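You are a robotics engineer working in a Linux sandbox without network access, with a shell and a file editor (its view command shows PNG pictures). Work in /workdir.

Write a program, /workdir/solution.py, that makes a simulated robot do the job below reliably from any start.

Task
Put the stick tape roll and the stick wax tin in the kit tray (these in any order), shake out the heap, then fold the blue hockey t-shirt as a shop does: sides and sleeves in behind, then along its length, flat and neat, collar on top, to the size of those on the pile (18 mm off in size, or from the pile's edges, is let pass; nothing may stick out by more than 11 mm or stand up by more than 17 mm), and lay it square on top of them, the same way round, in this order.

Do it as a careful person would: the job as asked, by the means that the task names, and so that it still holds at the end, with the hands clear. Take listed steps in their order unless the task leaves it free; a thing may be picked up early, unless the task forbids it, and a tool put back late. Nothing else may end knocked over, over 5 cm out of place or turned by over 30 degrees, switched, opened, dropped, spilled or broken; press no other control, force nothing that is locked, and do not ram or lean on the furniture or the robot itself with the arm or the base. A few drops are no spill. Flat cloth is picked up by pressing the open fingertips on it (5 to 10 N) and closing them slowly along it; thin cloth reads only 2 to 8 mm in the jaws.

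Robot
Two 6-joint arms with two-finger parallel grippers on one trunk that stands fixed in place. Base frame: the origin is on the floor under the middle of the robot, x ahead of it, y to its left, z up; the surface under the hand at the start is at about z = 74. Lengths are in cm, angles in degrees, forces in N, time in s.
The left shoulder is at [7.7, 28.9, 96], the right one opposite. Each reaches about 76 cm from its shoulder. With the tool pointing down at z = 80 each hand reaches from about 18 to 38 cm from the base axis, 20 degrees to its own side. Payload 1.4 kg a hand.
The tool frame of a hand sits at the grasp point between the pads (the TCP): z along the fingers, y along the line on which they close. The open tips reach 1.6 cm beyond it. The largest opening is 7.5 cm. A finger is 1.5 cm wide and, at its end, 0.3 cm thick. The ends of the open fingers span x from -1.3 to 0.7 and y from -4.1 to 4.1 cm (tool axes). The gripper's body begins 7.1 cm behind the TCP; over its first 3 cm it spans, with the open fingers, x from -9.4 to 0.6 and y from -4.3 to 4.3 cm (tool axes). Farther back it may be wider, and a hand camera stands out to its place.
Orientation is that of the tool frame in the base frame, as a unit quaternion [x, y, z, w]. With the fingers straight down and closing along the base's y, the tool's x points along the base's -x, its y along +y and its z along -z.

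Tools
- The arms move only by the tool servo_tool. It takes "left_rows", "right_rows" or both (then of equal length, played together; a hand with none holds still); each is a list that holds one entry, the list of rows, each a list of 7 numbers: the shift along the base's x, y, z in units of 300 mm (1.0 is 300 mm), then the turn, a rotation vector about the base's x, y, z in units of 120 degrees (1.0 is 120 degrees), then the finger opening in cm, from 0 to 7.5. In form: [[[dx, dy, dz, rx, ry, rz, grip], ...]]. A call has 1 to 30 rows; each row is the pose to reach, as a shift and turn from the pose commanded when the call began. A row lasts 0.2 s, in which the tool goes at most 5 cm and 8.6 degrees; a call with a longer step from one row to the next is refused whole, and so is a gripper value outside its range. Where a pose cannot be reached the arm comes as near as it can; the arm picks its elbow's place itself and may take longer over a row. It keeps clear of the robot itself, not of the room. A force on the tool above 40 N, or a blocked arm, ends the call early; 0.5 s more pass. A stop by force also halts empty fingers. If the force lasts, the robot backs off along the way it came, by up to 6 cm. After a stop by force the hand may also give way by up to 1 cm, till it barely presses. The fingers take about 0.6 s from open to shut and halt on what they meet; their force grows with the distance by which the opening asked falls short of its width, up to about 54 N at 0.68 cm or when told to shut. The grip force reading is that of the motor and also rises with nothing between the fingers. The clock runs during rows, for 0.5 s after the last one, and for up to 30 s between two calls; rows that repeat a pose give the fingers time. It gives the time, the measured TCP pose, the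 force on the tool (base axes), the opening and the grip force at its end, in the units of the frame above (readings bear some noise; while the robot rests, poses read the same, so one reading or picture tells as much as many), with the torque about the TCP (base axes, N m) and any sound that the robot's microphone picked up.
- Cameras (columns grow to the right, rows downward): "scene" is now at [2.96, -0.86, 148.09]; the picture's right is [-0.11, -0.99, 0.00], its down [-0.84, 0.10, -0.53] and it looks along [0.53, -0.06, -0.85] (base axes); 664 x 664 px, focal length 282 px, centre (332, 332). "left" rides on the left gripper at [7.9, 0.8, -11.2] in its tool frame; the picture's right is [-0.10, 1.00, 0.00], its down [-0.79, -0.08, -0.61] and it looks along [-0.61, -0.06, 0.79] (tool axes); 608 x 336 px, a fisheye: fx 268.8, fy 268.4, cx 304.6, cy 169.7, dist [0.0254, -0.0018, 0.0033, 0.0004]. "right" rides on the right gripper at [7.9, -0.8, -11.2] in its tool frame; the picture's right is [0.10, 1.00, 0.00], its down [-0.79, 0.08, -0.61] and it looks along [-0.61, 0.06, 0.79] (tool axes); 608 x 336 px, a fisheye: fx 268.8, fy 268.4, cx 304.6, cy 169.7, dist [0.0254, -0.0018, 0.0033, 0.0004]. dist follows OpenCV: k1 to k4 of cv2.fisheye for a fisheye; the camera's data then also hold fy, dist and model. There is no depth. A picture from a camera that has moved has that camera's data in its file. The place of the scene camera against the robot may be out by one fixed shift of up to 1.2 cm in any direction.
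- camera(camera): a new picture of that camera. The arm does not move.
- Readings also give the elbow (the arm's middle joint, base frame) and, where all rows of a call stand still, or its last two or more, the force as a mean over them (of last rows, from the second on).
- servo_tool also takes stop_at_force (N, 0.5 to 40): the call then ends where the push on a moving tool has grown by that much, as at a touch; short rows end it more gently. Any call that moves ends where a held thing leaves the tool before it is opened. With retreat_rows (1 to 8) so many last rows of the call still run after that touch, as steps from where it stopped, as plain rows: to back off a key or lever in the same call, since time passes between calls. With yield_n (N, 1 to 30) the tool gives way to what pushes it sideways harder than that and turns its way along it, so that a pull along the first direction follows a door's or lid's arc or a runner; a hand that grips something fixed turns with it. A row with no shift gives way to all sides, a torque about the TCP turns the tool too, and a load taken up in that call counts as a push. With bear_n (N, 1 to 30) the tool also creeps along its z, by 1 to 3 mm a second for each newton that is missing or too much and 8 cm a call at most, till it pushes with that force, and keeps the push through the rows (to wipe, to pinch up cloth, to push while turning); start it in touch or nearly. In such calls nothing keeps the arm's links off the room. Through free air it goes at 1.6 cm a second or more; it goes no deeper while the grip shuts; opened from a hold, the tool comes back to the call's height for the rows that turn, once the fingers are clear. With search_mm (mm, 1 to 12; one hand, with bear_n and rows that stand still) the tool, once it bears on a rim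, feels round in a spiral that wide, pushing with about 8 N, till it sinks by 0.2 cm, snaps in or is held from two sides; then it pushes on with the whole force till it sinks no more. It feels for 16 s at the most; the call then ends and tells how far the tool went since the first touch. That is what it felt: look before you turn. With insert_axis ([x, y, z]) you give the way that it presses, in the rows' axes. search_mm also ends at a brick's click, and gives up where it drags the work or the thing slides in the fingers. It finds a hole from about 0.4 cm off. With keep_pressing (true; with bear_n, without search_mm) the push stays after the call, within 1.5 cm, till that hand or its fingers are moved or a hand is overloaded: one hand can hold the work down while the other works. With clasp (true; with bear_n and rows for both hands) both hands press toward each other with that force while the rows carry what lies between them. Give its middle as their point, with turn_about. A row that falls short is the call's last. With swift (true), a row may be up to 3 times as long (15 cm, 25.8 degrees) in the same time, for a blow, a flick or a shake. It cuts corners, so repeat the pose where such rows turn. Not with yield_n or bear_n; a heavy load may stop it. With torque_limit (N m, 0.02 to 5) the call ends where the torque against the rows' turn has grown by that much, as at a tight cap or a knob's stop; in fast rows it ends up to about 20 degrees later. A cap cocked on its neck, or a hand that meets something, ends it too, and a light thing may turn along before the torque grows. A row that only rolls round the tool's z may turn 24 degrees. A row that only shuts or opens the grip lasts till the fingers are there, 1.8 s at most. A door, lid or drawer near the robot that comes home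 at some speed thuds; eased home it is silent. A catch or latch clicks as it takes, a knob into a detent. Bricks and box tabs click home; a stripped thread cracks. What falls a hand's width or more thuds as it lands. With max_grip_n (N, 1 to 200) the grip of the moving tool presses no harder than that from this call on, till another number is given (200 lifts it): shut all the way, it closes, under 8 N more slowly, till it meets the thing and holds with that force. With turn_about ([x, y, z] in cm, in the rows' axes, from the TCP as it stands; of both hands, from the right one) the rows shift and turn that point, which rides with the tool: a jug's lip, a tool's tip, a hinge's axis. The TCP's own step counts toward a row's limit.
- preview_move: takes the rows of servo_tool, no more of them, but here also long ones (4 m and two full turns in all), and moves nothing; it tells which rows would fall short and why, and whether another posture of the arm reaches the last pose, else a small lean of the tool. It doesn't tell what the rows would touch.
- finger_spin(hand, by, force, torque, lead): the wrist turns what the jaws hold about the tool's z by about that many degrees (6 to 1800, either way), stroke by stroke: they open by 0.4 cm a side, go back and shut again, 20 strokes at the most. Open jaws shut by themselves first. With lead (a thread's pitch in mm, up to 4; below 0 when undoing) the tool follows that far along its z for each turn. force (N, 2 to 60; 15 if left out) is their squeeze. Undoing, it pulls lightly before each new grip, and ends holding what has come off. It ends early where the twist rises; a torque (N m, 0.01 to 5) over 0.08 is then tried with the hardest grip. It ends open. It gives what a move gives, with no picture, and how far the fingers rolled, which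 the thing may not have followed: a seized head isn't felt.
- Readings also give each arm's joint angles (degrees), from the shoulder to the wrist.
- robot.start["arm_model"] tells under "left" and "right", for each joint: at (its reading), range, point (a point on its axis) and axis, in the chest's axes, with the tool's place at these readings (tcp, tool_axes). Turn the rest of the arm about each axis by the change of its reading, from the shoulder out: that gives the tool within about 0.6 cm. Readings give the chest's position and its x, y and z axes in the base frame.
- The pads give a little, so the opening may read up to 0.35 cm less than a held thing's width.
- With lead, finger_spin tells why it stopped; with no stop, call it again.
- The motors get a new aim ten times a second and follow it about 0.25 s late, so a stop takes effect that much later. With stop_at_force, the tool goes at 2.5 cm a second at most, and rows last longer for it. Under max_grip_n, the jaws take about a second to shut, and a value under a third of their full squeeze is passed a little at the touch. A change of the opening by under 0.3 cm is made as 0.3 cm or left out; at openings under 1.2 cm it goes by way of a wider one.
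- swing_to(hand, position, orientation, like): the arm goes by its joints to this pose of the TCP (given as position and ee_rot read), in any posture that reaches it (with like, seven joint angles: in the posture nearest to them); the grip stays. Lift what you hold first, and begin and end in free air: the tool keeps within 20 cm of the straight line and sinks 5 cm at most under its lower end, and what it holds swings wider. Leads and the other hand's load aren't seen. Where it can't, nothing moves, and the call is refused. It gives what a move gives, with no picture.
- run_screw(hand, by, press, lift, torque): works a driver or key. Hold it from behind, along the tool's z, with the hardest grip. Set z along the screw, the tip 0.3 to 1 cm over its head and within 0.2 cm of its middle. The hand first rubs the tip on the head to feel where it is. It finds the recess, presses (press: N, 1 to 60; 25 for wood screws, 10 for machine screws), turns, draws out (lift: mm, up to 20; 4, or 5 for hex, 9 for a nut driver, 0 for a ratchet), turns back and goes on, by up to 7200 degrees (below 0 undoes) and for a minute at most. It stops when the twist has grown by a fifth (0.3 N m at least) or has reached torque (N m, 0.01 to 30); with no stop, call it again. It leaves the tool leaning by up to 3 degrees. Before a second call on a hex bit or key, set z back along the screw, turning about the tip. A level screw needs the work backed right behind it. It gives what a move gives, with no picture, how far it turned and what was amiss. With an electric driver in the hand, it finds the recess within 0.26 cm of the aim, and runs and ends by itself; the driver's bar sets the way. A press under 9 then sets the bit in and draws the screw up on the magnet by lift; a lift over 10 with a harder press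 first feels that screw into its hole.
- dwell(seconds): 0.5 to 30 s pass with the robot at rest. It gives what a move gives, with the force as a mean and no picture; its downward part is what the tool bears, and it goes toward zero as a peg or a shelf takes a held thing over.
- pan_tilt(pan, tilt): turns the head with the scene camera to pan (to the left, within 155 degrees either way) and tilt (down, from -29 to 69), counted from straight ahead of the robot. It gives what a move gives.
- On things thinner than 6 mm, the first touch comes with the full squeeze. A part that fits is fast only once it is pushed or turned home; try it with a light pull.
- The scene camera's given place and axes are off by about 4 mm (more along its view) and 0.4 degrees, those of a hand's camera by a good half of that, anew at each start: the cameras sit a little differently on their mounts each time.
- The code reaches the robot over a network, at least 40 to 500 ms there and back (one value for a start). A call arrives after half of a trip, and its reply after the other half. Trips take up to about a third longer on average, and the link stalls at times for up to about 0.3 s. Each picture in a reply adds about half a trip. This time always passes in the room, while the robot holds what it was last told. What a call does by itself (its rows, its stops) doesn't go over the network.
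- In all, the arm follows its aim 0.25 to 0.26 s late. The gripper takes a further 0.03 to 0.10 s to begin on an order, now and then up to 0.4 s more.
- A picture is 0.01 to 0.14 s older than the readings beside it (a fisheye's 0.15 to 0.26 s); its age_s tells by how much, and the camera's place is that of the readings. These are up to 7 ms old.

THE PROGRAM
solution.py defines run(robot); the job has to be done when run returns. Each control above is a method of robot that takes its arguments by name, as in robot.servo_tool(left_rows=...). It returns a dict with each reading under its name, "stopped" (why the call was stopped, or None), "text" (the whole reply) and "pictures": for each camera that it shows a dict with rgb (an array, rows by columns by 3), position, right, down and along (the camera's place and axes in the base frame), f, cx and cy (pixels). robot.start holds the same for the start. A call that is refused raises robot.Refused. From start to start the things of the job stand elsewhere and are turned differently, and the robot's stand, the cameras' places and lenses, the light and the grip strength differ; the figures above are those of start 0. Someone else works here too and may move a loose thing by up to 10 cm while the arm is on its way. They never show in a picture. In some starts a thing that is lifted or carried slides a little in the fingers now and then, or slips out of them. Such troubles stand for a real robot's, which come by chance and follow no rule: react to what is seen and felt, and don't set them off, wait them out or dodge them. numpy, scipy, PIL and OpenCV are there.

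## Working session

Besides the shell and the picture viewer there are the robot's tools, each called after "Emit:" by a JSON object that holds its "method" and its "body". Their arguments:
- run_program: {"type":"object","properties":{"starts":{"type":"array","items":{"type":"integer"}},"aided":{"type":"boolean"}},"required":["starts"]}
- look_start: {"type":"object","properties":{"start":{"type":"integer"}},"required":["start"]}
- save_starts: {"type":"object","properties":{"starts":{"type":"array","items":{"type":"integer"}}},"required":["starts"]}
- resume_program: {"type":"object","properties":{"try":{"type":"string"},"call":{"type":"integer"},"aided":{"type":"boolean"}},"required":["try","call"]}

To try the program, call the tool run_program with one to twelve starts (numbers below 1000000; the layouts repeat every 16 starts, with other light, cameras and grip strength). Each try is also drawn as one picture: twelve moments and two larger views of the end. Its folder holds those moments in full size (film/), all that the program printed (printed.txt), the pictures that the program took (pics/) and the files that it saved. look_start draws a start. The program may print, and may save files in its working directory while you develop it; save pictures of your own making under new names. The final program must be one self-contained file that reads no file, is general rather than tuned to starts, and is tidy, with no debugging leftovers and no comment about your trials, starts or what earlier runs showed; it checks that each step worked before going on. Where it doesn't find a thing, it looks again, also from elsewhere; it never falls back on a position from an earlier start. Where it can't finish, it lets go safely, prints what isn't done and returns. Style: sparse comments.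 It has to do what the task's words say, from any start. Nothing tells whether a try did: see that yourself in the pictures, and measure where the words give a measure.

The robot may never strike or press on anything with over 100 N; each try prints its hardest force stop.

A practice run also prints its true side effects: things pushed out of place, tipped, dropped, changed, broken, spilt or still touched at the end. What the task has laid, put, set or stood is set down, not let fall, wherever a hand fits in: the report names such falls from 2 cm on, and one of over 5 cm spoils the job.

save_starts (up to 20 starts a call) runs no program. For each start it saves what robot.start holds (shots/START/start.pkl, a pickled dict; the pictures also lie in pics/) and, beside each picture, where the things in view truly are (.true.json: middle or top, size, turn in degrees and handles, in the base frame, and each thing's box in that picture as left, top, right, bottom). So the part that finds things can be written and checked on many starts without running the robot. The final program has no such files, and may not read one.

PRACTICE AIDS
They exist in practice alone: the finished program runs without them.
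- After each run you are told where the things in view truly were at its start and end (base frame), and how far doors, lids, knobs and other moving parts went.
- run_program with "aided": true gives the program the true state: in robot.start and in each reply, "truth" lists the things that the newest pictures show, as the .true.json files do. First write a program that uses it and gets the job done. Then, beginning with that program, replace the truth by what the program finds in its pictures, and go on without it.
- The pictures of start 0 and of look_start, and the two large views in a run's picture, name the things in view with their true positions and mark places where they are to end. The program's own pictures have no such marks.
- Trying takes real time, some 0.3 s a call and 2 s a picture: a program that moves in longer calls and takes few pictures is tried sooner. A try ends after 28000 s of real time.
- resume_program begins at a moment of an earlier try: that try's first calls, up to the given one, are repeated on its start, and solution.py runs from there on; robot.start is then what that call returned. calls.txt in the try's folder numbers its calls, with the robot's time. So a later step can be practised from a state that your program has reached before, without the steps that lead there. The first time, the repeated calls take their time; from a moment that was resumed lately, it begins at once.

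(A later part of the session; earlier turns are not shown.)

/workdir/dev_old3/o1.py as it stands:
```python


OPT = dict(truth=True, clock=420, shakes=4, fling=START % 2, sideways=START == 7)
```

```bash
cd /workdir; wc -l dev/*.py; cat dev/mk.sh; cat dev/o1.py; cat dev/lib.py
```

```text
    24 dev/all.py
    84 dev/common.py
    71 dev/dbg.py
    32 dev/e1.py
     6 dev/e2.py
    30 dev/e3.py
    46 dev/e4.py
   212 dev/e5.py
   243 dev/e6.py
    23 dev/e7.py
    20 dev/e8.py
    19 dev/e9.py
    15 dev/fin.py
    29 dev/fin2.py
    30 dev/fitcol.py
    31 dev/fitcol2.py
    17 dev/fitcol3.py
    25 dev/fitcol4.py
    37 dev/fitcol5.py
    16 dev/fitcol6.py
   205 dev/fold.py
   212 dev/heap.py
   388 dev/lib.py
    78 dev/main.py
     2 dev/matplotlib_free.py
   138 dev/mock.py
   165 dev/moves.py
    10 dev/o1.py
     3 dev/o2.py
    42 dev/probe.py
    15 dev/probe2.py
    36 dev/probe_old.py
    19 dev/show.py
     3 dev/sub.py
    10 dev/t2.py
    13 dev/t_things.py
     6 dev/t_vis.py
   247 dev/things.py
   102 dev/tow.py
    18 dev/util.py
    10 dev/v1.py
     7 dev/v2.py
   373 dev/vis.py
  3112 total
#!/bin/bash
cd /workdir/dev; cat lib.py vis.py things.py moves.py fold.py heap.py tow.py dbg.py main.py "$@" > ../solution.py; python3 -c "import ast;ast.parse(open('../solution.py').read())"


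_down = [(0, 7), (0, 3)]
_ways = [[([(65, 54), (72.5, 48), (71, 41), *_down], 4.5, 0)],
         [([(71, 50.5)], 4.5, 0), ([(73, 47), (73, 41), *_down], 3.5, 0)],
         [([(60, 55), (70, 51), (74, 44), (72, 36), (60, 27)], 9.0, 1), (_down, 4.0, 0)],
         [([(62, 55), (72, 49), (76, 43), (74, 34), *_down], 4.8, 0)]]
OPT = dict(real=4000, tow=[((2.4, 2.4), 7.2, None), ((1.7, 3.0), 4.6, 90)][START % 2], relay=START % 16 in (7, 9), ways=_ways)
if START % 16 == 7: OPT.update(limits=(0, 0, 0, 0.6, 0.8, 0.9))
if START % 16 == 9: OPT.update(limits=(0, 0, 0, 0.6, 0.8, 0.9), ways=_ways[::-1])
"""Stows the tape roll and the wax tin, opens out and folds the t-shirt, and lays it on the pile."""
import math
import numpy as np
import cv2
from scipy.optimize import least_squares
from scipy.spatial.transform import Rotation as Rot

SIDE = {'left': 1, 'right': -1}
OTHER = {'left': 'right', 'right': 'left'}
TABLE = 74.0
TIP = 1.6
UP = np.array([0.0, 0.0, 1.0])


class Trouble(Exception):
    """A step did not go as planned; the caller looks again."""


# ---------------------------------------------------------------- geometry

def norm(v):
    return np.linalg.norm(v, axis=-1)


def unit(v):
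    v = np.asarray(v, float)
    return v / max(norm(v), 1e-9)


def rot(axis, deg):
    return Rot.from_rotvec(unit(axis) * math.radians(deg)).as_matrix()


def heading(v):
    return math.degrees(math.atan2(v[1], v[0]))


def dirv(deg):
    return np.stack([np.cos(np.radians(deg)), np.sin(np.radians(deg))], -1)


def wrap(a, period=360.0):
    return (a + period / 2) % period - period / 2


def beyond(value, limit):
    return np.maximum(value - limit, 0)


def xyz(p, z):
    p = np.asarray(p, float)
    return np.concatenate([p[..., :2], np.broadcast_to(np.asarray(z, float), p.shape[:-1])[..., None]], -1)


def through(points, step=4.0, n=None):
    """Evenly spaced points along a polyline, without its first."""
    points = np.array(points, float)
    s = np.r_[0, np.cumsum(norm(np.diff(points, axis=0)))]
    n = n or max(1, math.ceil(s[-1] / step))
    return np.stack([np.interp(np.arange(1, n + 1) / n * s[-1], s, c) for c in points.T], 1)


def climb(score, start, spread, levels=5):
    q, step = np.array(start, float), np.array(spread, float)
    best = score(q)
    for _ in range(levels):
        for _ in range(12):
            before = best
            for move in np.concatenate([np.diag(step), -np.diag(step)]):
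                value = score(q + move)
                if value > best:
                    q, best = q + move, value
            if best == before:
                break
        step /= 2
    return q, best


class Frame:
    """Axes on the table: a runs along the heading yaw, b to the left of it."""

    def __init__(self, origin, yaw):
        self.o, self.yaw, self.u, self.v = np.array(origin, float)[:2], yaw, dirv(yaw), dirv(yaw + 90)

    def __call__(self, a, b, height=None):
        p = self.o + np.multiply.outer(a, self.u) + np.multiply.outer(b, self.v)
        return p if height is None else xyz(p, TABLE + height)

    def local(self, p):
        d = np.asarray(p)[..., :2] - self.o
        return np.stack([d @ self.u, d @ self.v], -1)


# ---------------------------------------------------------------- the arms' build

LIMITS = np.array([[-110, 110], [-88, 118], [2, 162], [-88, 88], [2, 178], [-118, 118]], float)
CAMERA = np.array([7.9, 0.0, -11.2])
GIRTH = np.array([6.0, 5.8, 4.6, 4.3, 4.5, 7.3, 4.0, 2.5, 2.0, 2.0, 9.2])


def base_of(hand):
    return np.array([6.0, 30.0 * SIDE[hand]])


def radial(hand, p):
    return heading(np.asarray(p)[:2] - base_of(hand))


def stretch_to(hand, p):
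    return norm(np.asarray(p)[..., :2] - base_of(hand))


def tool(yaw, pitch=0.0):
    """Fingers down, facing yaw and closing across it; pitch leans the tips forward."""
    return rot(UP, yaw) @ rot([0, 1, 0], -pitch) @ np.diag([-1.0, 1.0, -1.0])


def yaw_of(R):
    """The heading that the tool would face if it were stood upright."""
    upright = rot(np.cross(R[:, 2], -UP), math.degrees(math.acos(np.clip(-R[2, 2], -1, 1)))) @ R
    return heading(-upright[:2, 0])


def ik(hand, p, R):
    """Joint angles, and by how much the arm could stretch farther."""
    wrist = np.asarray(p, float) - 4.4 * R[:, 0] - 16.7 * R[:, 2]
    turn = radial(hand, wrist)
    u, n = xyz(dirv(turn), 0), xyz(dirv(turn + 90), 0)
    side = float(np.clip(R[:, 2] @ n, -1, 1))
    d = unit(R[:, 2] - side * n)
    pitch = (math.degrees(math.atan2(d @ u, d[2])) + 60) % 360 - 60
    fore = wrist - 7.35 * d - xyz(base_of(hand), 96)
    r, h = fore @ u - 2.0, fore[2]
    bend = math.acos(np.clip((r * r + h * h - 26.4 ** 2 - 25.22 ** 2) / (2 * 26.4 * 25.22), -1, 1))
    shoulder = math.degrees(math.atan2(r, h) - math.atan2(25.22 * math.sin(bend), 26.4 + 25.22 * math.cos(bend)))
    elbow = math.degrees(bend) + 13.76
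    x0 = np.cross(n, d)
    roll = math.degrees(math.atan2(np.cross(x0, R[:, 0]) @ R[:, 2], x0 @ R[:, 0]))
    q = np.array([turn, shoulder, elbow, pitch - shoulder - elbow, 90 + math.degrees(math.asin(side)), roll])
    return q, 51.62 - math.hypot(r, h)


def chain(hand, q):
    """Shoulder, elbow, the two wrist joints, the TCP and the tool's axes."""
    u, n = xyz(dirv(q[0]), 0), xyz(dirv(q[0] + 90), 0)
    upper, fore, d = (math.sin(a) * u + math.cos(a) * UP for a in np.radians([q[1], q[1] + q[2] - 13.76, q[1:4].sum()]))
    joints = np.cumsum([xyz(base_of(hand), 96) + 2 * u, 26.4 * upper, 25.22 * fore, 7.35 * d], 0)
    z = math.sin(math.radians(q[4])) * d - math.cos(math.radians(q[4])) * n
    x = rot(z, q[5]) @ np.cross(n, d)
    return joints, joints[3] + 16.7 * z + 4.4 * x, np.stack([x, np.cross(z, x), z], 1)


def skeleton(hand, p, R):
    """Centres of the balls, of radius GIRTH, that stand for the arm."""
    q = ik(hand, p, R)[0]
    shoulder, elbow, wrist, roll = chain(hand, q)[0]
    bracket = wrist - 24.5 * rot(xyz(dirv(q[0] + 90), 0), q[1] + q[2]) @ UP
    gripper = p + np.array([[-4.4, 0, -10], [-2.2, 0, -4.5], [0, 0, 0], CAMERA]) @ R.T
    return np.array([shoulder, elbow, (bracket + wrist) / 2, (bracket + 3 * wrist) / 4, wrist, roll, *gripper, bracket])


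def gap_between(left, right):
    a, b = skeleton('left', *left[:2]), skeleton('right', *right[:2])
    return float((norm(a[:, None] - b) - GIRTH[:, None] - GIRTH).min())


def margin(hand, p, R):
    """Room left to the joints' ends and to the trunk, in degrees (a centimetre counts as four)."""
    q, slack = ik(hand, p, R)
    wrist, camera = np.abs(p + np.array([[-4.4, 0, -16.7], CAMERA]) @ R.T)
    trunk = min(norm(np.maximum(point - box, 0)) - radius for point, box, radius in
                ((wrist, (16.5, 41, 99), 7.5), (camera, (9, 36, 100), 2.5), (camera, (16.5, 14, 86), 3.5)))
    return min(4 * slack, 4 * trunk, float(np.minimum(q - LIMITS[:, 0], LIMITS[:, 1] - q).min()))


def tip_pose(hand, tip, R, need=4.0):
    """The tool with its fingertips at tip, leaned for reach or off the trunk by as little as it takes."""
    axis, best = xyz(dirv(radial(hand, tip) - 90), 0), (-1e9, None)
    for off_trunk in range(0, 41, 5) if tip[0] < 34 else (0,):
        for lean in range(0, 96, 2) if stretch_to(hand, tip) > 33 else sorted(range(-40, 70, 2), key=abs):
            R2 = rot([0, 1, 0], off_trunk) @ rot(axis, lean) @ R
            pose = (tip - TIP * R2[:, 2], R2)
            room = margin(hand, *pose)
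            if room >= need:
                return pose
            best = max(best, (room, pose), key=lambda b: b[0])
    return best[1]


def facing_within(hand, p, yaw):
    return tool(radial(hand, p) + np.clip(wrap(yaw - radial(hand, p)), -105, 105))


def leaned(hand, p, R, need=3.0):
    return tip_pose(hand, p + TIP * R[:, 2], R, need)[1]


def turn_between(Ra, Rb):
    return Rot.from_matrix(Rb @ Ra.T).as_rotvec()


def blend(a, b, t):
    return (a[0] + (b[0] - a[0]) * t, Rot.from_rotvec(turn_between(a[1], b[1]) * t).as_matrix() @ a[1],
            a[2] + (b[2] - a[2]) * t)


def steps_needed(a, b, step=4.8, turn=8.3):
    return max(1, math.ceil(norm(b[0] - a[0]) / step), math.ceil(np.degrees(norm(turn_between(a[1], b[1]))) / turn))


def giving_way(hand, p, R, angle):
    """The pose leaned about the fingertips, with the wrist toward the hand's own side."""
    return tip_pose(hand, p + TIP * R[:, 2], rot([1, 0, 0], -SIDE[hand] * angle) @ R, 1.0) if angle > 0 else (p, R)


def kept_apart(rows):
    """Leans both tools wherever the arms would meet."""
    def leaning(i, angle):
        return {h: (*giving_way(h, *rows[h][i][:2], angle), rows[h][i][2]) for h in SIDE}

    n = len(rows['left'])
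    need = np.array([next((a for a in range(0, 36, 4) if gap_between(**leaning(i, a)) > 2.2), 36) for i in range(n)])
    need = (need - 5 * np.abs(np.arange(n)[:, None] - np.arange(n))).max(1)
    fixed = [leaning(i, need[i]) for i in range(n)]
    return {h: [f[h] for f in fixed] for h in SIDE}


# ---------------------------------------------------------------- moving

class Arms:
    """Keeps the commanded poses. A row is (TCP, tool axes, opening) in the base frame."""

    def __init__(self, robot):
        self.robot, self.last = robot, robot.start
        self.cmd = {h: self.pose(h) for h in SIDE}
        self.grip = {h: min(7.5, round(self.width(h), 1)) for h in SIDE}
        self.unsure = {h: True for h in SIDE}
        self.offset = {h: np.zeros(2) for h in SIDE}
        self.floor = {h: 0.3 for h in SIDE}
        self.white = {}
        self.edge, self.end = BOX[0], BOX[3]
        self.tray = self.tray_home = self.pile = None

    def pose(self, hand):
        return np.array(self.last[hand + '_position'], float), Rot.from_quat(self.last[hand + '_ee_rot']).as_matrix()

    def pos(self, hand):
        return self.pose(hand)[0]

    def width(self, hand):
        return self.last[hand + '_width']

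    def now(self, hand):
        return (*self.cmd[hand], self.grip[hand])

    def tip(self, hand):
        return self.cmd[hand][0] + TIP * self.cmd[hand][1][:, 2]

    def felt_tip(self, hand):
        p, R = self.pose(hand)
        return p + TIP * R[:, 2]

    def play(self, rows, **options):
        """Plays rows (hand -> list) and tells whether they ran to their end."""
        n = max(len(r) for r in rows.values())
        rows = {h: [self.now(h)] + r + r[-1:] * (n - len(r)) for h, r in rows.items()}
        k = 3 if options.get('swift') else 1
        fine = {h: [] for h in rows}
        for i in range(n):
            m = max(steps_needed(r[i], r[i + 1], 4.8 * k, 8.3 * k) for r in rows.values())
            for h, r in rows.items():
                fine[h] += [blend(r[i], r[i + 1], (j + 1) / m) for j in range(m)]
        total = len(fine[h])
        for i in range(0, total, 30):
            args = {h + '_rows': [[[*((p - self.cmd[h][0]) / 30).tolist(),
                                    *(np.degrees(turn_between(self.cmd[h][1], R)) / 120).tolist(),
                                    float(np.clip(g, 0, 7.5))] for p, R, g in r[i:i + 30]]] for h, r in fine.items()}
            self.last = self.robot.servo_tool(**args, **options)
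            cut = bool(self.last['stopped']) or any('out of reach' in key for key in self.last)
            if cut: log('   !', self.last['stopped'], [(k, self.last[k]) for k in self.last if 'out of reach' in k])  # DEV
            for h, r in fine.items():
                p, R, self.grip[h] = r[i:i + 30][-1]
                self.cmd[h] = (np.array(p, float), R)
                if cut:
                    self.cmd[h], self.unsure[h] = self.pose(h), True
                elif 'bear_n' in options:
                    self.cmd[h], self.unsure[h] = (self.pos(h), R), True
                elif self.unsure[h] and i + 30 >= total and p[2] > TABLE + 6:
                    self.cmd[h], self.unsure[h] = self.pose(h), False
            if cut:
                return False
        return True

    def line(self, hand, p=None, R=None, grip=None, n=1, step=4.5, start=None):
        a = start or self.now(hand)
        b = (a[0] if p is None else np.asarray(p, float), a[1] if R is None else R, a[2] if grip is None else grip)
        n = max(n, steps_needed(a, b, step))
        return [(*blend(a, b, (i + 1) / n)[:2], b[2]) for i in range(n)]

    def move(self, hand, p=None, R=None, grip=None, n=1, **options):
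        return self.play({hand: self.line(hand, p, R, grip, n)}, **options)

    def swing(self, hand, start, p, R, grip):
        """Rows that go round the arm's base, by way of its joint angles."""
        qa, qb = ik(hand, *start[:2])[0], ik(hand, p, R)[0]
        ea, eb = start[0] - chain(hand, qa)[1], p - chain(hand, qb)[1]
        way = []
        for t in np.arange(1, 60) / 60:
            _, at, axes = chain(hand, qa + (qb - qa) * t)
            at = at + ea * (1 - t) + eb * t
            way.append((xyz(at, max(at[2], min(start[0][2], p[2]))), axes, grip))
        way.append((p, R, grip))
        rows = [start]
        for a, b in zip(way, way[1:]):
            if steps_needed(rows[-1], b) > 1:
                rows.append(a)
        return [(at, leaned(hand, at, axes, 1.0), grip) for at, axes, _ in rows[1:]] + way[-1:]

    def route(self, hand, p, R, grip=None, clear=TABLE + 11):
        """Up, across at a safe height, and down to the pose."""
        rows = [self.now(hand)]
        p0, R0, grip0 = rows[0]
        if p0[2] < clear - 1:
            rows += self.line(hand, xyz(p0, clear), leaned(hand, xyz(p0, clear), R0))
        over = xyz(p, max(p[2], clear))
        rows += self.swing(hand, rows[-1], over, leaned(hand, over, R) if p[2] < clear else R, grip0 if grip is None else grip)
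        if p[2] < clear:
            rows += self.line(hand, p, R, start=rows[-1], step=3.5)
        return rows[1:]

    def together(self, ways):
        """Plays the hands' rows, holding one back for as long as it takes to keep the arms apart."""
        def delayed(rows):
            late = {h: [self.now(h)] * max(rows * SIDE[h], 0) + ways[h] for h in SIDE}
            n = max(map(len, late.values()))
            return {h: way + way[-1:] * (n - len(way)) for h, way in late.items()}

        def worth(rows):
            return min(3.0, *map(gap_between, *delayed(rows).values())) - 0.01 * abs(rows)

        return self.play(delayed(max(range(-20, 21, 4), key=worth)) if len(ways) == 2 else ways)

    def travel(self, goals, clear=TABLE + 11):
        if not self.together({h: self.route(h, *goal, clear=clear) for h, goal in goals.items()}):
            raise Trouble('an arm did not get there')

    def aside(self, hand, angle=50):
        return xyz(base_of(hand) + 29 * dirv(angle * SIDE[hand]), 94), tool(angle * SIDE[hand])

    def park(self, *hands, angle=50):
        away = [h for h in hands or SIDE if norm(self.cmd[h][0] - self.aside(h, angle)[0]) > 3]
        if away:
            self.together({h: self.route(h, *self.aside(h, angle)) for h in away})

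    def trace(self, hand, tips, R=None):
        """Rows that take the fingertips through tips while the tool turns evenly to R."""
        R0 = self.cmd[hand][1]
        R = tool(yaw_of(R0)) if R is None else R
        here, there = radial(hand, self.cmd[hand][0]), radial(hand, tips[-1])
        yaws = [here + wrap(yaw_of(R0) - here), there + wrap(yaw_of(R) - there)]
        leans = [turn_between(tool(yaw), axes) for yaw, axes in zip(yaws, (R0, R))]
        rows = []
        for t, tip in zip(np.arange(1, len(tips) + 1) / len(tips), tips):
            lean = Rot.from_rotvec(leans[0] * (1 - t) + leans[1] * t).as_matrix()
            rows.append((*tip_pose(hand, np.asarray(tip, float), lean @ tool(yaws[0] * (1 - t) + yaws[1] * t)), self.grip[hand]))
        return rows

    def glide(self, paths, step=3.5, **options):
        """paths: hand -> (way points of the fingertips, tool axes at the end or None for upright)."""
        ways = {h: [self.tip(h), *points] for h, (points, _) in paths.items()}
        n = max(len(through(way, step)) for way in ways.values())
        rows = {h: self.trace(h, through(ways[h], n=n), R) for h, (_, R) in paths.items()}
        return self.play(kept_apart(rows) if len(rows) == 2 else rows, **options)

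    def picture(self, camera):
        reply = self.robot.camera(camera=camera)
        self.truth = reply.get('truth')  # DEV
        return reply['pictures'][camera]

    def scene(self):
        view = View(self.picture('scene'), arms={h: self.pose(h) for h in SIDE}, white=self.white.get('scene'))
        self.white['scene'] = view.white
        return view

    def close_up(self, hand):
        view = View(self.picture(hand), fingers=(*self.pose(hand), self.width(hand)), white=self.white.get(hand))
        self.white[hand] = view.white
        return view
```

```bash
cd /workdir; cat dev/vis.py
```

```text
# ---------------------------------------------------------------- seeing

RES = 0.25
BOX = (8.0, 100.0, -110.0, 60.0)
GRID = np.stack(np.broadcast_arrays(np.arange(BOX[1], BOX[0], -RES)[:, None], np.arange(BOX[3], BOX[2], -RES)[None, :]), -1)
RING = dirv(np.arange(0, 360, 15))
FINGER = ((1.7, (-1.4, 0.6), (-0.25, 0.5)), (-4.5, (-5.5, 0.7), (-0.3, 2.2)), (-7.1, (-7.0, 0.7), (-0.3, 2.2)))


def to_cell(p):
    p = np.asarray(p, float)
    return np.stack([(BOX[3] - p[..., 1]) / RES, (BOX[1] - p[..., 0]) / RES], -1)


def to_base(c):
    c = np.asarray(c, float)
    return np.stack([BOX[1] - c[..., 1] * RES, BOX[3] - c[..., 0] * RES], -1)


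def sample(img, uv, border=0):
    uv = np.asarray(uv, np.float32)
    flat = uv.reshape(-1, uv.shape[-2], 2)
    out = cv2.remap(img.astype(np.float32), flat[..., 0].copy(), flat[..., 1].copy(), cv2.INTER_LINEAR, borderValue=border)
    return out.reshape(uv.shape[:-1] + img.shape[2:])


def disc(r):
    return cv2.getStructuringElement(cv2.MORPH_ELLIPSE, (2 * r + 1, 2 * r + 1))


def grown(mask, r):
    return (cv2.dilate if r > 0 else cv2.erode)(mask.astype(np.uint8), disc(abs(r))) > 0


def closed(mask, r):
    return grown(grown(mask, r), -r)


def opened(mask, r):
    return grown(grown(mask, -r), r)


def blobs(mask):
    n, labels, stats, _ = cv2.connectedComponentsWithStats(mask.astype(np.uint8))
    return [labels == i for i in sorted(range(1, n), key=lambda i: -stats[i, 4])[:12]]


def contours(mask):
    return cv2.findContours(mask.astype(np.uint8), cv2.RETR_EXTERNAL, cv2.CHAIN_APPROX_NONE)[0]


def filled(mask):
    return cv2.drawContours(np.zeros(mask.shape, np.uint8), contours(mask), -1, 1, -1) > 0


def area(mask):
    return float(mask.sum()) * RES ** 2


def outside_by(mask):
    """Distance of each cell from the mask's outline in cm, below 0 within it."""
    far = [cv2.distanceTransform(m.astype(np.uint8), cv2.DIST_L2, 5) for m in (~mask, mask)]
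    return (far[0] - far[1] + mask - 0.5) * RES


class View:
    """A picture, its colours taken relative to the table's and sorted into the things of the job."""

    def __init__(self, pic, arms=None, fingers=None, white=None):
        self.pic = pic
        img = cv2.GaussianBlur(pic['rgb'].astype(np.float32), (0, 0), 0.7)
        hidden = self.behind_fingers(*fingers) if fingers else self.behind_arms(arms or {})
        top = sample(img * ~hidden[..., None], self.pixel(xyz(GRID[60:280:4, ::4], TABLE))).reshape(-1, 3)
        pale = top[(top.min(1) > 0.62 * top.max(1)) & (top.max(1) > 70)]
        if len(pale) > 60:
            white = np.median(pale[pale.sum(1) >= np.percentile(pale.sum(1), 40)], axis=0)
        self.white = np.full(3, 180.0) if white is None else white
        self.colour = img / self.white.astype(np.float32)
        r, g, b = np.moveaxis(self.colour, -1, 0)
        hi, lo = self.colour.max(-1), self.colour.min(-1)
        self.masks = {
            'blue': (b > 1.5 * r + 0.02) & (b > 1.27 * g),
            'teal': (g > 1.08 * r + 0.06) & (b < 1.2 * g) & (b > 0.7 * g) & ~hidden,
            'yellow': (b < 0.55 * g) & (g > 0.62 * r) & (r > 0.45),
            'red': (r > 1.7 * g + 0.03) & (r > 1.7 * b),
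            'dark': (hi < 0.45) & (b < 1.35 * r + 0.02) & (r < 1.7 * g + 0.03) & ~hidden,
            'pale': (lo > 0.55) & (lo > 0.78 * hi) & ~hidden,
            'seen': ~hidden}

    def pixel(self, P):
        pic = self.pic
        x, y, z = ((np.asarray(P, float) - pic['position']) @ pic[axis] for axis in ('right', 'down', 'along'))
        scale = 1 / np.maximum(z, 1.0)
        if pic.get('model') == 'fisheye':
            r = np.maximum(np.hypot(x, y), 1e-9)
            t = np.arctan2(r, z)
            scale = t * (1 + sum(k * t ** (2 * i + 2) for i, k in enumerate(pic['dist']))) / r
        return np.stack([pic['cx'] + pic['f'] * x * scale, pic['cy'] + pic.get('fy', pic['f']) * y * scale], -1) - 0.5

    def covered(self, corners):
        out = np.zeros(self.pic['rgb'].shape[:2], np.uint8)
        return cv2.fillConvexPoly(out, cv2.convexHull(np.round(self.pixel(corners)).astype(np.int32)), 1) > 0

    def behind_arms(self, arms):
        out = np.zeros(self.pic['rgb'].shape[:2], bool)
        for hand, pose in arms.items():
            balls = []
            for centre, r in zip(skeleton(hand, *pose), np.minimum(GIRTH, 5.0) + 1.0):
                across = unit(np.cross(centre - self.pic['position'], self.pic['down']))
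                balls.append(centre + r * RING @ [across, unit(np.cross(centre - self.pic['position'], across))])
            for i, j in ((0, 1), (1, 4), (10, 4), (4, 5), (5, 6), (6, 8), (6, 9)):
                out |= self.covered(np.concatenate([balls[i], balls[j]]))
        return out

    def behind_fingers(self, p, R, opening):
        body = [(x, y, z) for x, z in ((-9.4, -6.8), (0.8, -6.8), (0.8, -12.0)) for y in np.linspace(-5, 5, 7)]
        out = self.covered(p + np.array(body) @ R.T)
        for s in (-1, 1):
            finger = [(x, s * (opening / 2 + t), z) for z, xs, ts in FINGER for x in xs for t in ts]
            out |= self.covered(p + np.array(finger) @ R.T)
        v, u = np.indices(out.shape)
        return out | (np.hypot(u - self.pic['cx'], v - self.pic['cy']) > 1.08 * self.pic['f'])

    def plan(self, name, z=TABLE):
        """A mask seen from above, for things at the height z."""
        return sample(self.masks[name], self.pixel(xyz(GRID, z))) > 0.5

    def cloth(self, height=0.6):
        parts = blobs(opened(self.plan('blue', TABLE + height), 1))
        if not parts or area(parts[0]) < 30:
            raise Trouble('the blue t-shirt is not in view')
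        return filled(parts[0])

    def fit_solid(self, inside, shape, start, spread, outside=None):
        """Moves a convex solid, shape(parameters) -> corners, till its silhouette covers the inside pixels best."""
        gain = inside.astype(np.float32) - (self.masks['pale'] & ~inside if outside is None else outside)

        def silhouette(q):
            return cv2.convexHull(self.pixel(shape(q)).astype(np.float32))[:, 0]

        def score(q):
            hull = silhouette(q)
            lo = np.clip(np.floor(hull.min(0)).astype(int) - 1, 0, gain.shape[::-1])
            hi = np.clip(np.ceil(hull.max(0)).astype(int) + 2, 0, gain.shape[::-1])
            if min(hi - lo) < 2:
                return -1e9
            m = np.zeros((hi - lo)[::-1] * 3, np.uint8)
            cv2.fillConvexPoly(m, np.round(((hull - lo) * 3 + 1) * 16).astype(np.int32), 255, shift=4)
            m = cv2.resize(m, None, fx=1 / 3, fy=1 / 3, interpolation=cv2.INTER_AREA)
            return float((m * gain[lo[1]:hi[1], lo[0]:hi[0]]).sum()) / 255

        q, best = climb(score, start, spread)
        return q, best / max(cv2.contourArea(silhouette(q)), 1.0)


ROUND = {'tape roll': ('dark', 5.7), 'wax tin': ('teal', 5.0)}
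ROUND_TOP = TABLE + 2.5
TRAY = (18.0, 13.0)
PILE = (23.4, 20.4)
PILE_TOP = 4.1


def box_corners(F, size, heights):
    return np.array([F(a * size[0] / 2, b * size[1] / 2, h) for a in (-1, 1) for b in (-1, 1) for h in heights])


def distance_to_box(F, size, p):
    d = np.abs(F.local(p)) - np.array(size) / 2
    return norm(np.maximum(d, 0)) + np.minimum(d.max(-1), 0)


def find_round(view, name, where):
    colour, size = ROUND[name]
    heights = (ROUND_TOP - 0.8 if colour == 'teal' else TABLE, ROUND_TOP)
    mask = view.plan(colour, ROUND_TOP - 0.6) & where

    def solid(q, extra=0.0):
        return np.concatenate([xyz(q + RING * (size / 2 + extra), z) for z in heights])

    found = []
    for m in blobs(opened(filled(closed(mask, 4)), 2)):
        if 0.3 < area(m) / (math.pi * size ** 2 / 4) < 4:
            inside = filled(closed(view.masks[colour] & view.covered(solid(GRID[m].mean(0), 3.0)), 3))
            q, cover = view.fit_solid(inside, solid, GRID[m].mean(0), (0.5, 0.5))
            around = inside[view.covered(solid(q, 2.0)) & ~view.covered(solid(q, 0.8))]
            found.append((cover - around.sum() / max(len(around), 1), tuple(q)))
    return np.array(max(found)[1]) if found and max(found)[0] > 0.45 else None


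def find_tray(view, where, near=None):
    mask = view.plan('yellow', TABLE + 2) & where
    if near is not None:
        mask &= norm(GRID - near.o) < 24
    parts = [m for m in blobs(mask) if area(m) > 4]
    if sum(map(area, parts)) < 50:
        return None
    c = np.concatenate([GRID[m] for m in parts if norm(GRID[m].mean(0) - GRID[parts[0]].mean(0)) < 16]).mean(0)
    starts = [(*c, a) for a in range(0, 180, 30)] if near is None else [(*near.o, near.yaw), (*c, near.yaw)]
    fits = [view.fit_solid(view.masks['yellow'], lambda q: box_corners(Frame(q, q[2]), TRAY, (0, 3.5)), s, (1.5, 1.5, 8))
            for s in starts]
    q = max(fits, key=lambda f: f[1])[0]
    return Frame(q, q[2])


def find_pile(view):
    """The middle of the top t-shirt, heading toward its collar: the print is widest at that end."""
    parts = blobs(opened(view.plan('red', TABLE + PILE_TOP), 2))
    if not parts or area(filled(parts[0])) < 300:
        return None
    top = filled(parts[0])
    corners = cv2.boxPoints(cv2.minAreaRect(GRID[top].astype(np.float32)))
    axes = [Frame(GRID[top].mean(0), heading(corners[1] - corners[0]) + k) for k in (0, 90, 180, 270)]
    motif = GRID[grown(top, -6) & ~view.plan('red', TABLE + PILE_TOP)]
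    if len(motif) < 50:
        return None

    def widening(F):
        a, b = F.local(motif).T
        return np.corrcoef(a, np.abs(b - b.mean()))[0, 1] + a.mean() / 5

    F = max(axes, key=widening)
    inside = filled(view.masks['red'] & view.covered(box_corners(F, (30, 30), (0, PILE_TOP))))
    q, _ = view.fit_solid(inside, lambda q: box_corners(Frame(q, q[2]), PILE, (PILE_TOP - 1.5, PILE_TOP - 0.4)),
                          (*F.o, F.yaw), (0.6, 0.6, 3))
    return Frame(q, wrap(q[2]))


def find_table(view):
    """x just within the table's front edge, and y of its left end."""
    top, x, y = view.plan('pale') | view.plan('blue'), GRID[:, 0, 0], GRID[0, :, 1]
    edge = x[np.argmax((top[:, np.abs(y + 7) < 20].mean(1) < 0.3) & (x < 40))] + 1.0
    return float(edge), float(y[np.argmax(top[(x > edge + 2) & (x < 80)].mean(0) > 0.4)])


HALF_SHIRT = np.array([(0, 18.25), (29.3, 18.2), (28, 21.8), (38.6, 27.4), (45.2, 14.8), (49.7, 5.7)])
SHIRT = np.concatenate([HALF_SHIRT, [(48.4, 0)], HALF_SHIRT[::-1] * [1, -1]])
MIDDLE = 24.8


def drawn(polygon):
    cells = np.round(to_cell(polygon) * 16).astype(np.int32)
    return cv2.fillPoly(np.zeros(GRID.shape[:2], np.uint8), [cells], 1, shift=4) > 0


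def outline_fit(mask, rim, starts, seen=True, stay=0.0):
    """Lays the points rim, given in a frame, on the mask's outline. Returns that frame and their mean distance."""
    field, middle = np.where(seen, outside_by(mask), 0.4), rim.mean(0)
    starts = [np.array([*F(*middle), F.yaw]) for F in starts]

    def misfit(q):
        return np.abs(sample(field, to_cell(Frame(q, q[2])(*(rim - middle).T)), 9)).mean()

    first = min(starts, key=misfit)
    q, _ = climb(lambda q: -misfit(q) - stay * norm((q - first) * [1, 1, 0.2]) ** 2, first, (1, 1, 4))
    return Frame(Frame(q, q[2])(*-middle), q[2]), float(misfit(q))


def fit_shirt(mask, folded=0, near=None, seen=True):
    """The frame at the middle of the hem, heading toward the collar, and the misfit.

    folded names the side that is turned in: 1 for the left, -1 for the right."""
    rim, centre = through([*SHIRT, SHIRT[0]], 1.0), GRID[mask].mean(0)
    yaws = range(-180, 180, 10) if near is None else near + np.arange(-20, 21, 5)
    return outline_fit(mask, rim[folded * rim[:, 1] < 7], [Frame(Frame(centre, a)(-MIDDLE, 4 * folded), a) for a in yaws], seen)


def fit_part(mask, F, near):
    """The t-shirt's frame as the stretch of its outline round the point near has it."""
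    rim = through([*SHIRT, SHIRT[0]], 0.7)
    return outline_fit(mask, rim[norm(rim - near) < 10], [F], stay=0.01)[0]


def corners_of(mask):
    """Where the outline juts out, the sharpest first."""
    rim = max(contours(mask), key=len)[:, 0]
    share = cv2.GaussianBlur(mask.astype(np.float32), (0, 0), 1.8 / RES)[rim[:, 1], rim[:, 0]]
    rim, found = to_base(rim), []
    for i in np.argsort(share):
        if share[i] < 0.44 and share[i] <= share[norm(rim - rim[i]) < 2].min() and all(norm(rim[i] - p) > 3 for p in found):
            found.append(rim[i])
    return found


def inward_at(mask, p):
    return unit(GRID[mask & (norm(GRID - p) < 5)].mean(0) - p)


def find_hems(mask, seen):
    """Straight ends of the outline that are as wide as the hem and have square corners: (misfit, frame, width)."""
    corners, found = corners_of(mask), []
    for p, q in ((p, q) for p in corners for q in corners if 32 < norm(p - q) < 39.5):
        H, half = Frame((p + q) / 2, heading(p - q) - 90), norm(p - q) / 2 + 0.3
        if sample(mask, to_cell(H(np.full(9, 6), np.linspace(-12, 12, 9)))).min() > 0.5:
            H, misfit = outline_fit(mask, through([(14, half), (0, half), (0, -half), (14, -half)], 1.0), [H], seen)
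            found.append((misfit, H, 2 * half))
    return sorted(found, key=lambda f: f[0])


def print_area(view, mask, height=0.6):
    return area(grown(mask, -3) & ~view.plan('blue', TABLE + height) & view.plan('seen', TABLE + height))


def print_shows(view, corners):
    """Whether the print faces the camera on the part of the hanging t-shirt that lies between the corners."""
    shirt = filled(closed(view.masks['blue'], 4))
    marks = grown(shirt, -3) & view.covered(corners) & ~view.masks['blue'] & view.masks['seen']
    log('  print pixels', int(marks.sum()))  # DEV
    return marks.sum() > 60


def oblong(points, yaw):
    """The frame at the middle of the near end, the length, and the two sides' offsets at nine stations."""
    for _ in range(3):
        F = Frame(points.mean(0), yaw)
        a, b = F.local(points).T
        lo, hi = np.percentile(a, [1, 99])
        stations = lo + (hi - lo) * np.linspace(0.1, 0.9, 9)
        sides = np.array([np.percentile(b[np.argsort(np.abs(a - t))[:300]], [0, 100]) for t in stations])
        slope, mid = np.polyfit(stations, sides.mean(1), 1)
        yaw += math.degrees(math.atan(slope))
    lanes = mid + np.linspace(-0.4, 0.4, 9) * np.median(np.diff(sides))
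    lo, hi = np.median([np.percentile(a[np.argsort(np.abs(b - t))[:400]], [0, 100]) for t in lanes], 0)
    return Frame(F(lo, mid), yaw), hi - lo, sides - mid


def cloth_ends(view, starts, way, height, far):
    """How far the cloth goes from each start along the direction way; nan where its outline is not in view."""
    out = np.arange(-4, far, 0.1)
    uv = view.pixel(xyz(starts[:, None] + out[:, None] * way, TABLE + height))
    blue, seen = (sample(view.masks[name], uv) > 0.5 for name in ('blue', 'seen'))
    ends = len(out) - np.argmax(blue[:, ::-1], 1)
    return np.array([out[i] if 5 < i < len(out) - 6 and row[i - 3:i + 6].all() else np.nan for i, row in zip(ends, seen)])


def middling(values, least=2):
    values = values[~np.isnan(values)]
    return float(np.median(values)) if len(values) >= least else None


def fit_packet(view, guess, size, ground):
    """The middle of the folded t-shirt, which lies over the heights ground(points)."""
    rim = through(np.array([(1, 1), (1, -1), (-1, -1), (-1, 1), (1, 1)]) * np.array(size) / 2, 3.0)

    def solid(q):
        points = Frame(q, q[2])(*rim.T)
        return np.concatenate([xyz(points, TABLE + ground(points) + h) for h in (0.7, 1.6)])

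    inside = filled(view.masks['blue'])
    q, cover = max((view.fit_solid(inside, solid, (*guess.o, guess.yaw + d), (1.5, 1.5, 5), ~inside & view.masks['seen'])
                    for d in (-12, 0, 12)), key=lambda f: f[1])
    return Frame(q, q[2]), cover


def shift_of_outline(view, mask, at, guess, height):
    """How far the hand's camera sees the cloth's outline near at from where the mask has it, and the misfit."""
    blue = view.plan('blue', TABLE + height)
    rim = GRID[blue & ~grown(blue, -1) & grown(view.plan('seen', TABLE + height), -2) & grown(opened(~blue, 3), 2)]
    rim = rim[norm(rim - at - guess) < 13]
    if len(rim) < 20:
        return guess, 9.0
    field, weight = outside_by(mask), np.exp(-norm(rim - at - guess) ** 2 / 60)

    def misfit(q):
        moved = Frame(at, q[2])(*((rim - at - q[:2]) * (1 + q[3])).T)
        return float(np.minimum(np.abs(sample(field, to_cell(moved), 9) + RES / 2), 1.5) @ weight / weight.sum())

    def score(q):
        return -misfit(q) - 0.01 * norm(q[:2] - guess) ** 2 - 0.003 * q[2] ** 2 - 10 * q[3] ** 2

    q, _ = max((climb(score, (*(guess + d), 0, 0), (0.5, 0.5, 2, 0.03), 4) for d in (0, *RING[::4] * 1.6)), key=lambda f: f[1])
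    return q[:2], misfit(q)
```

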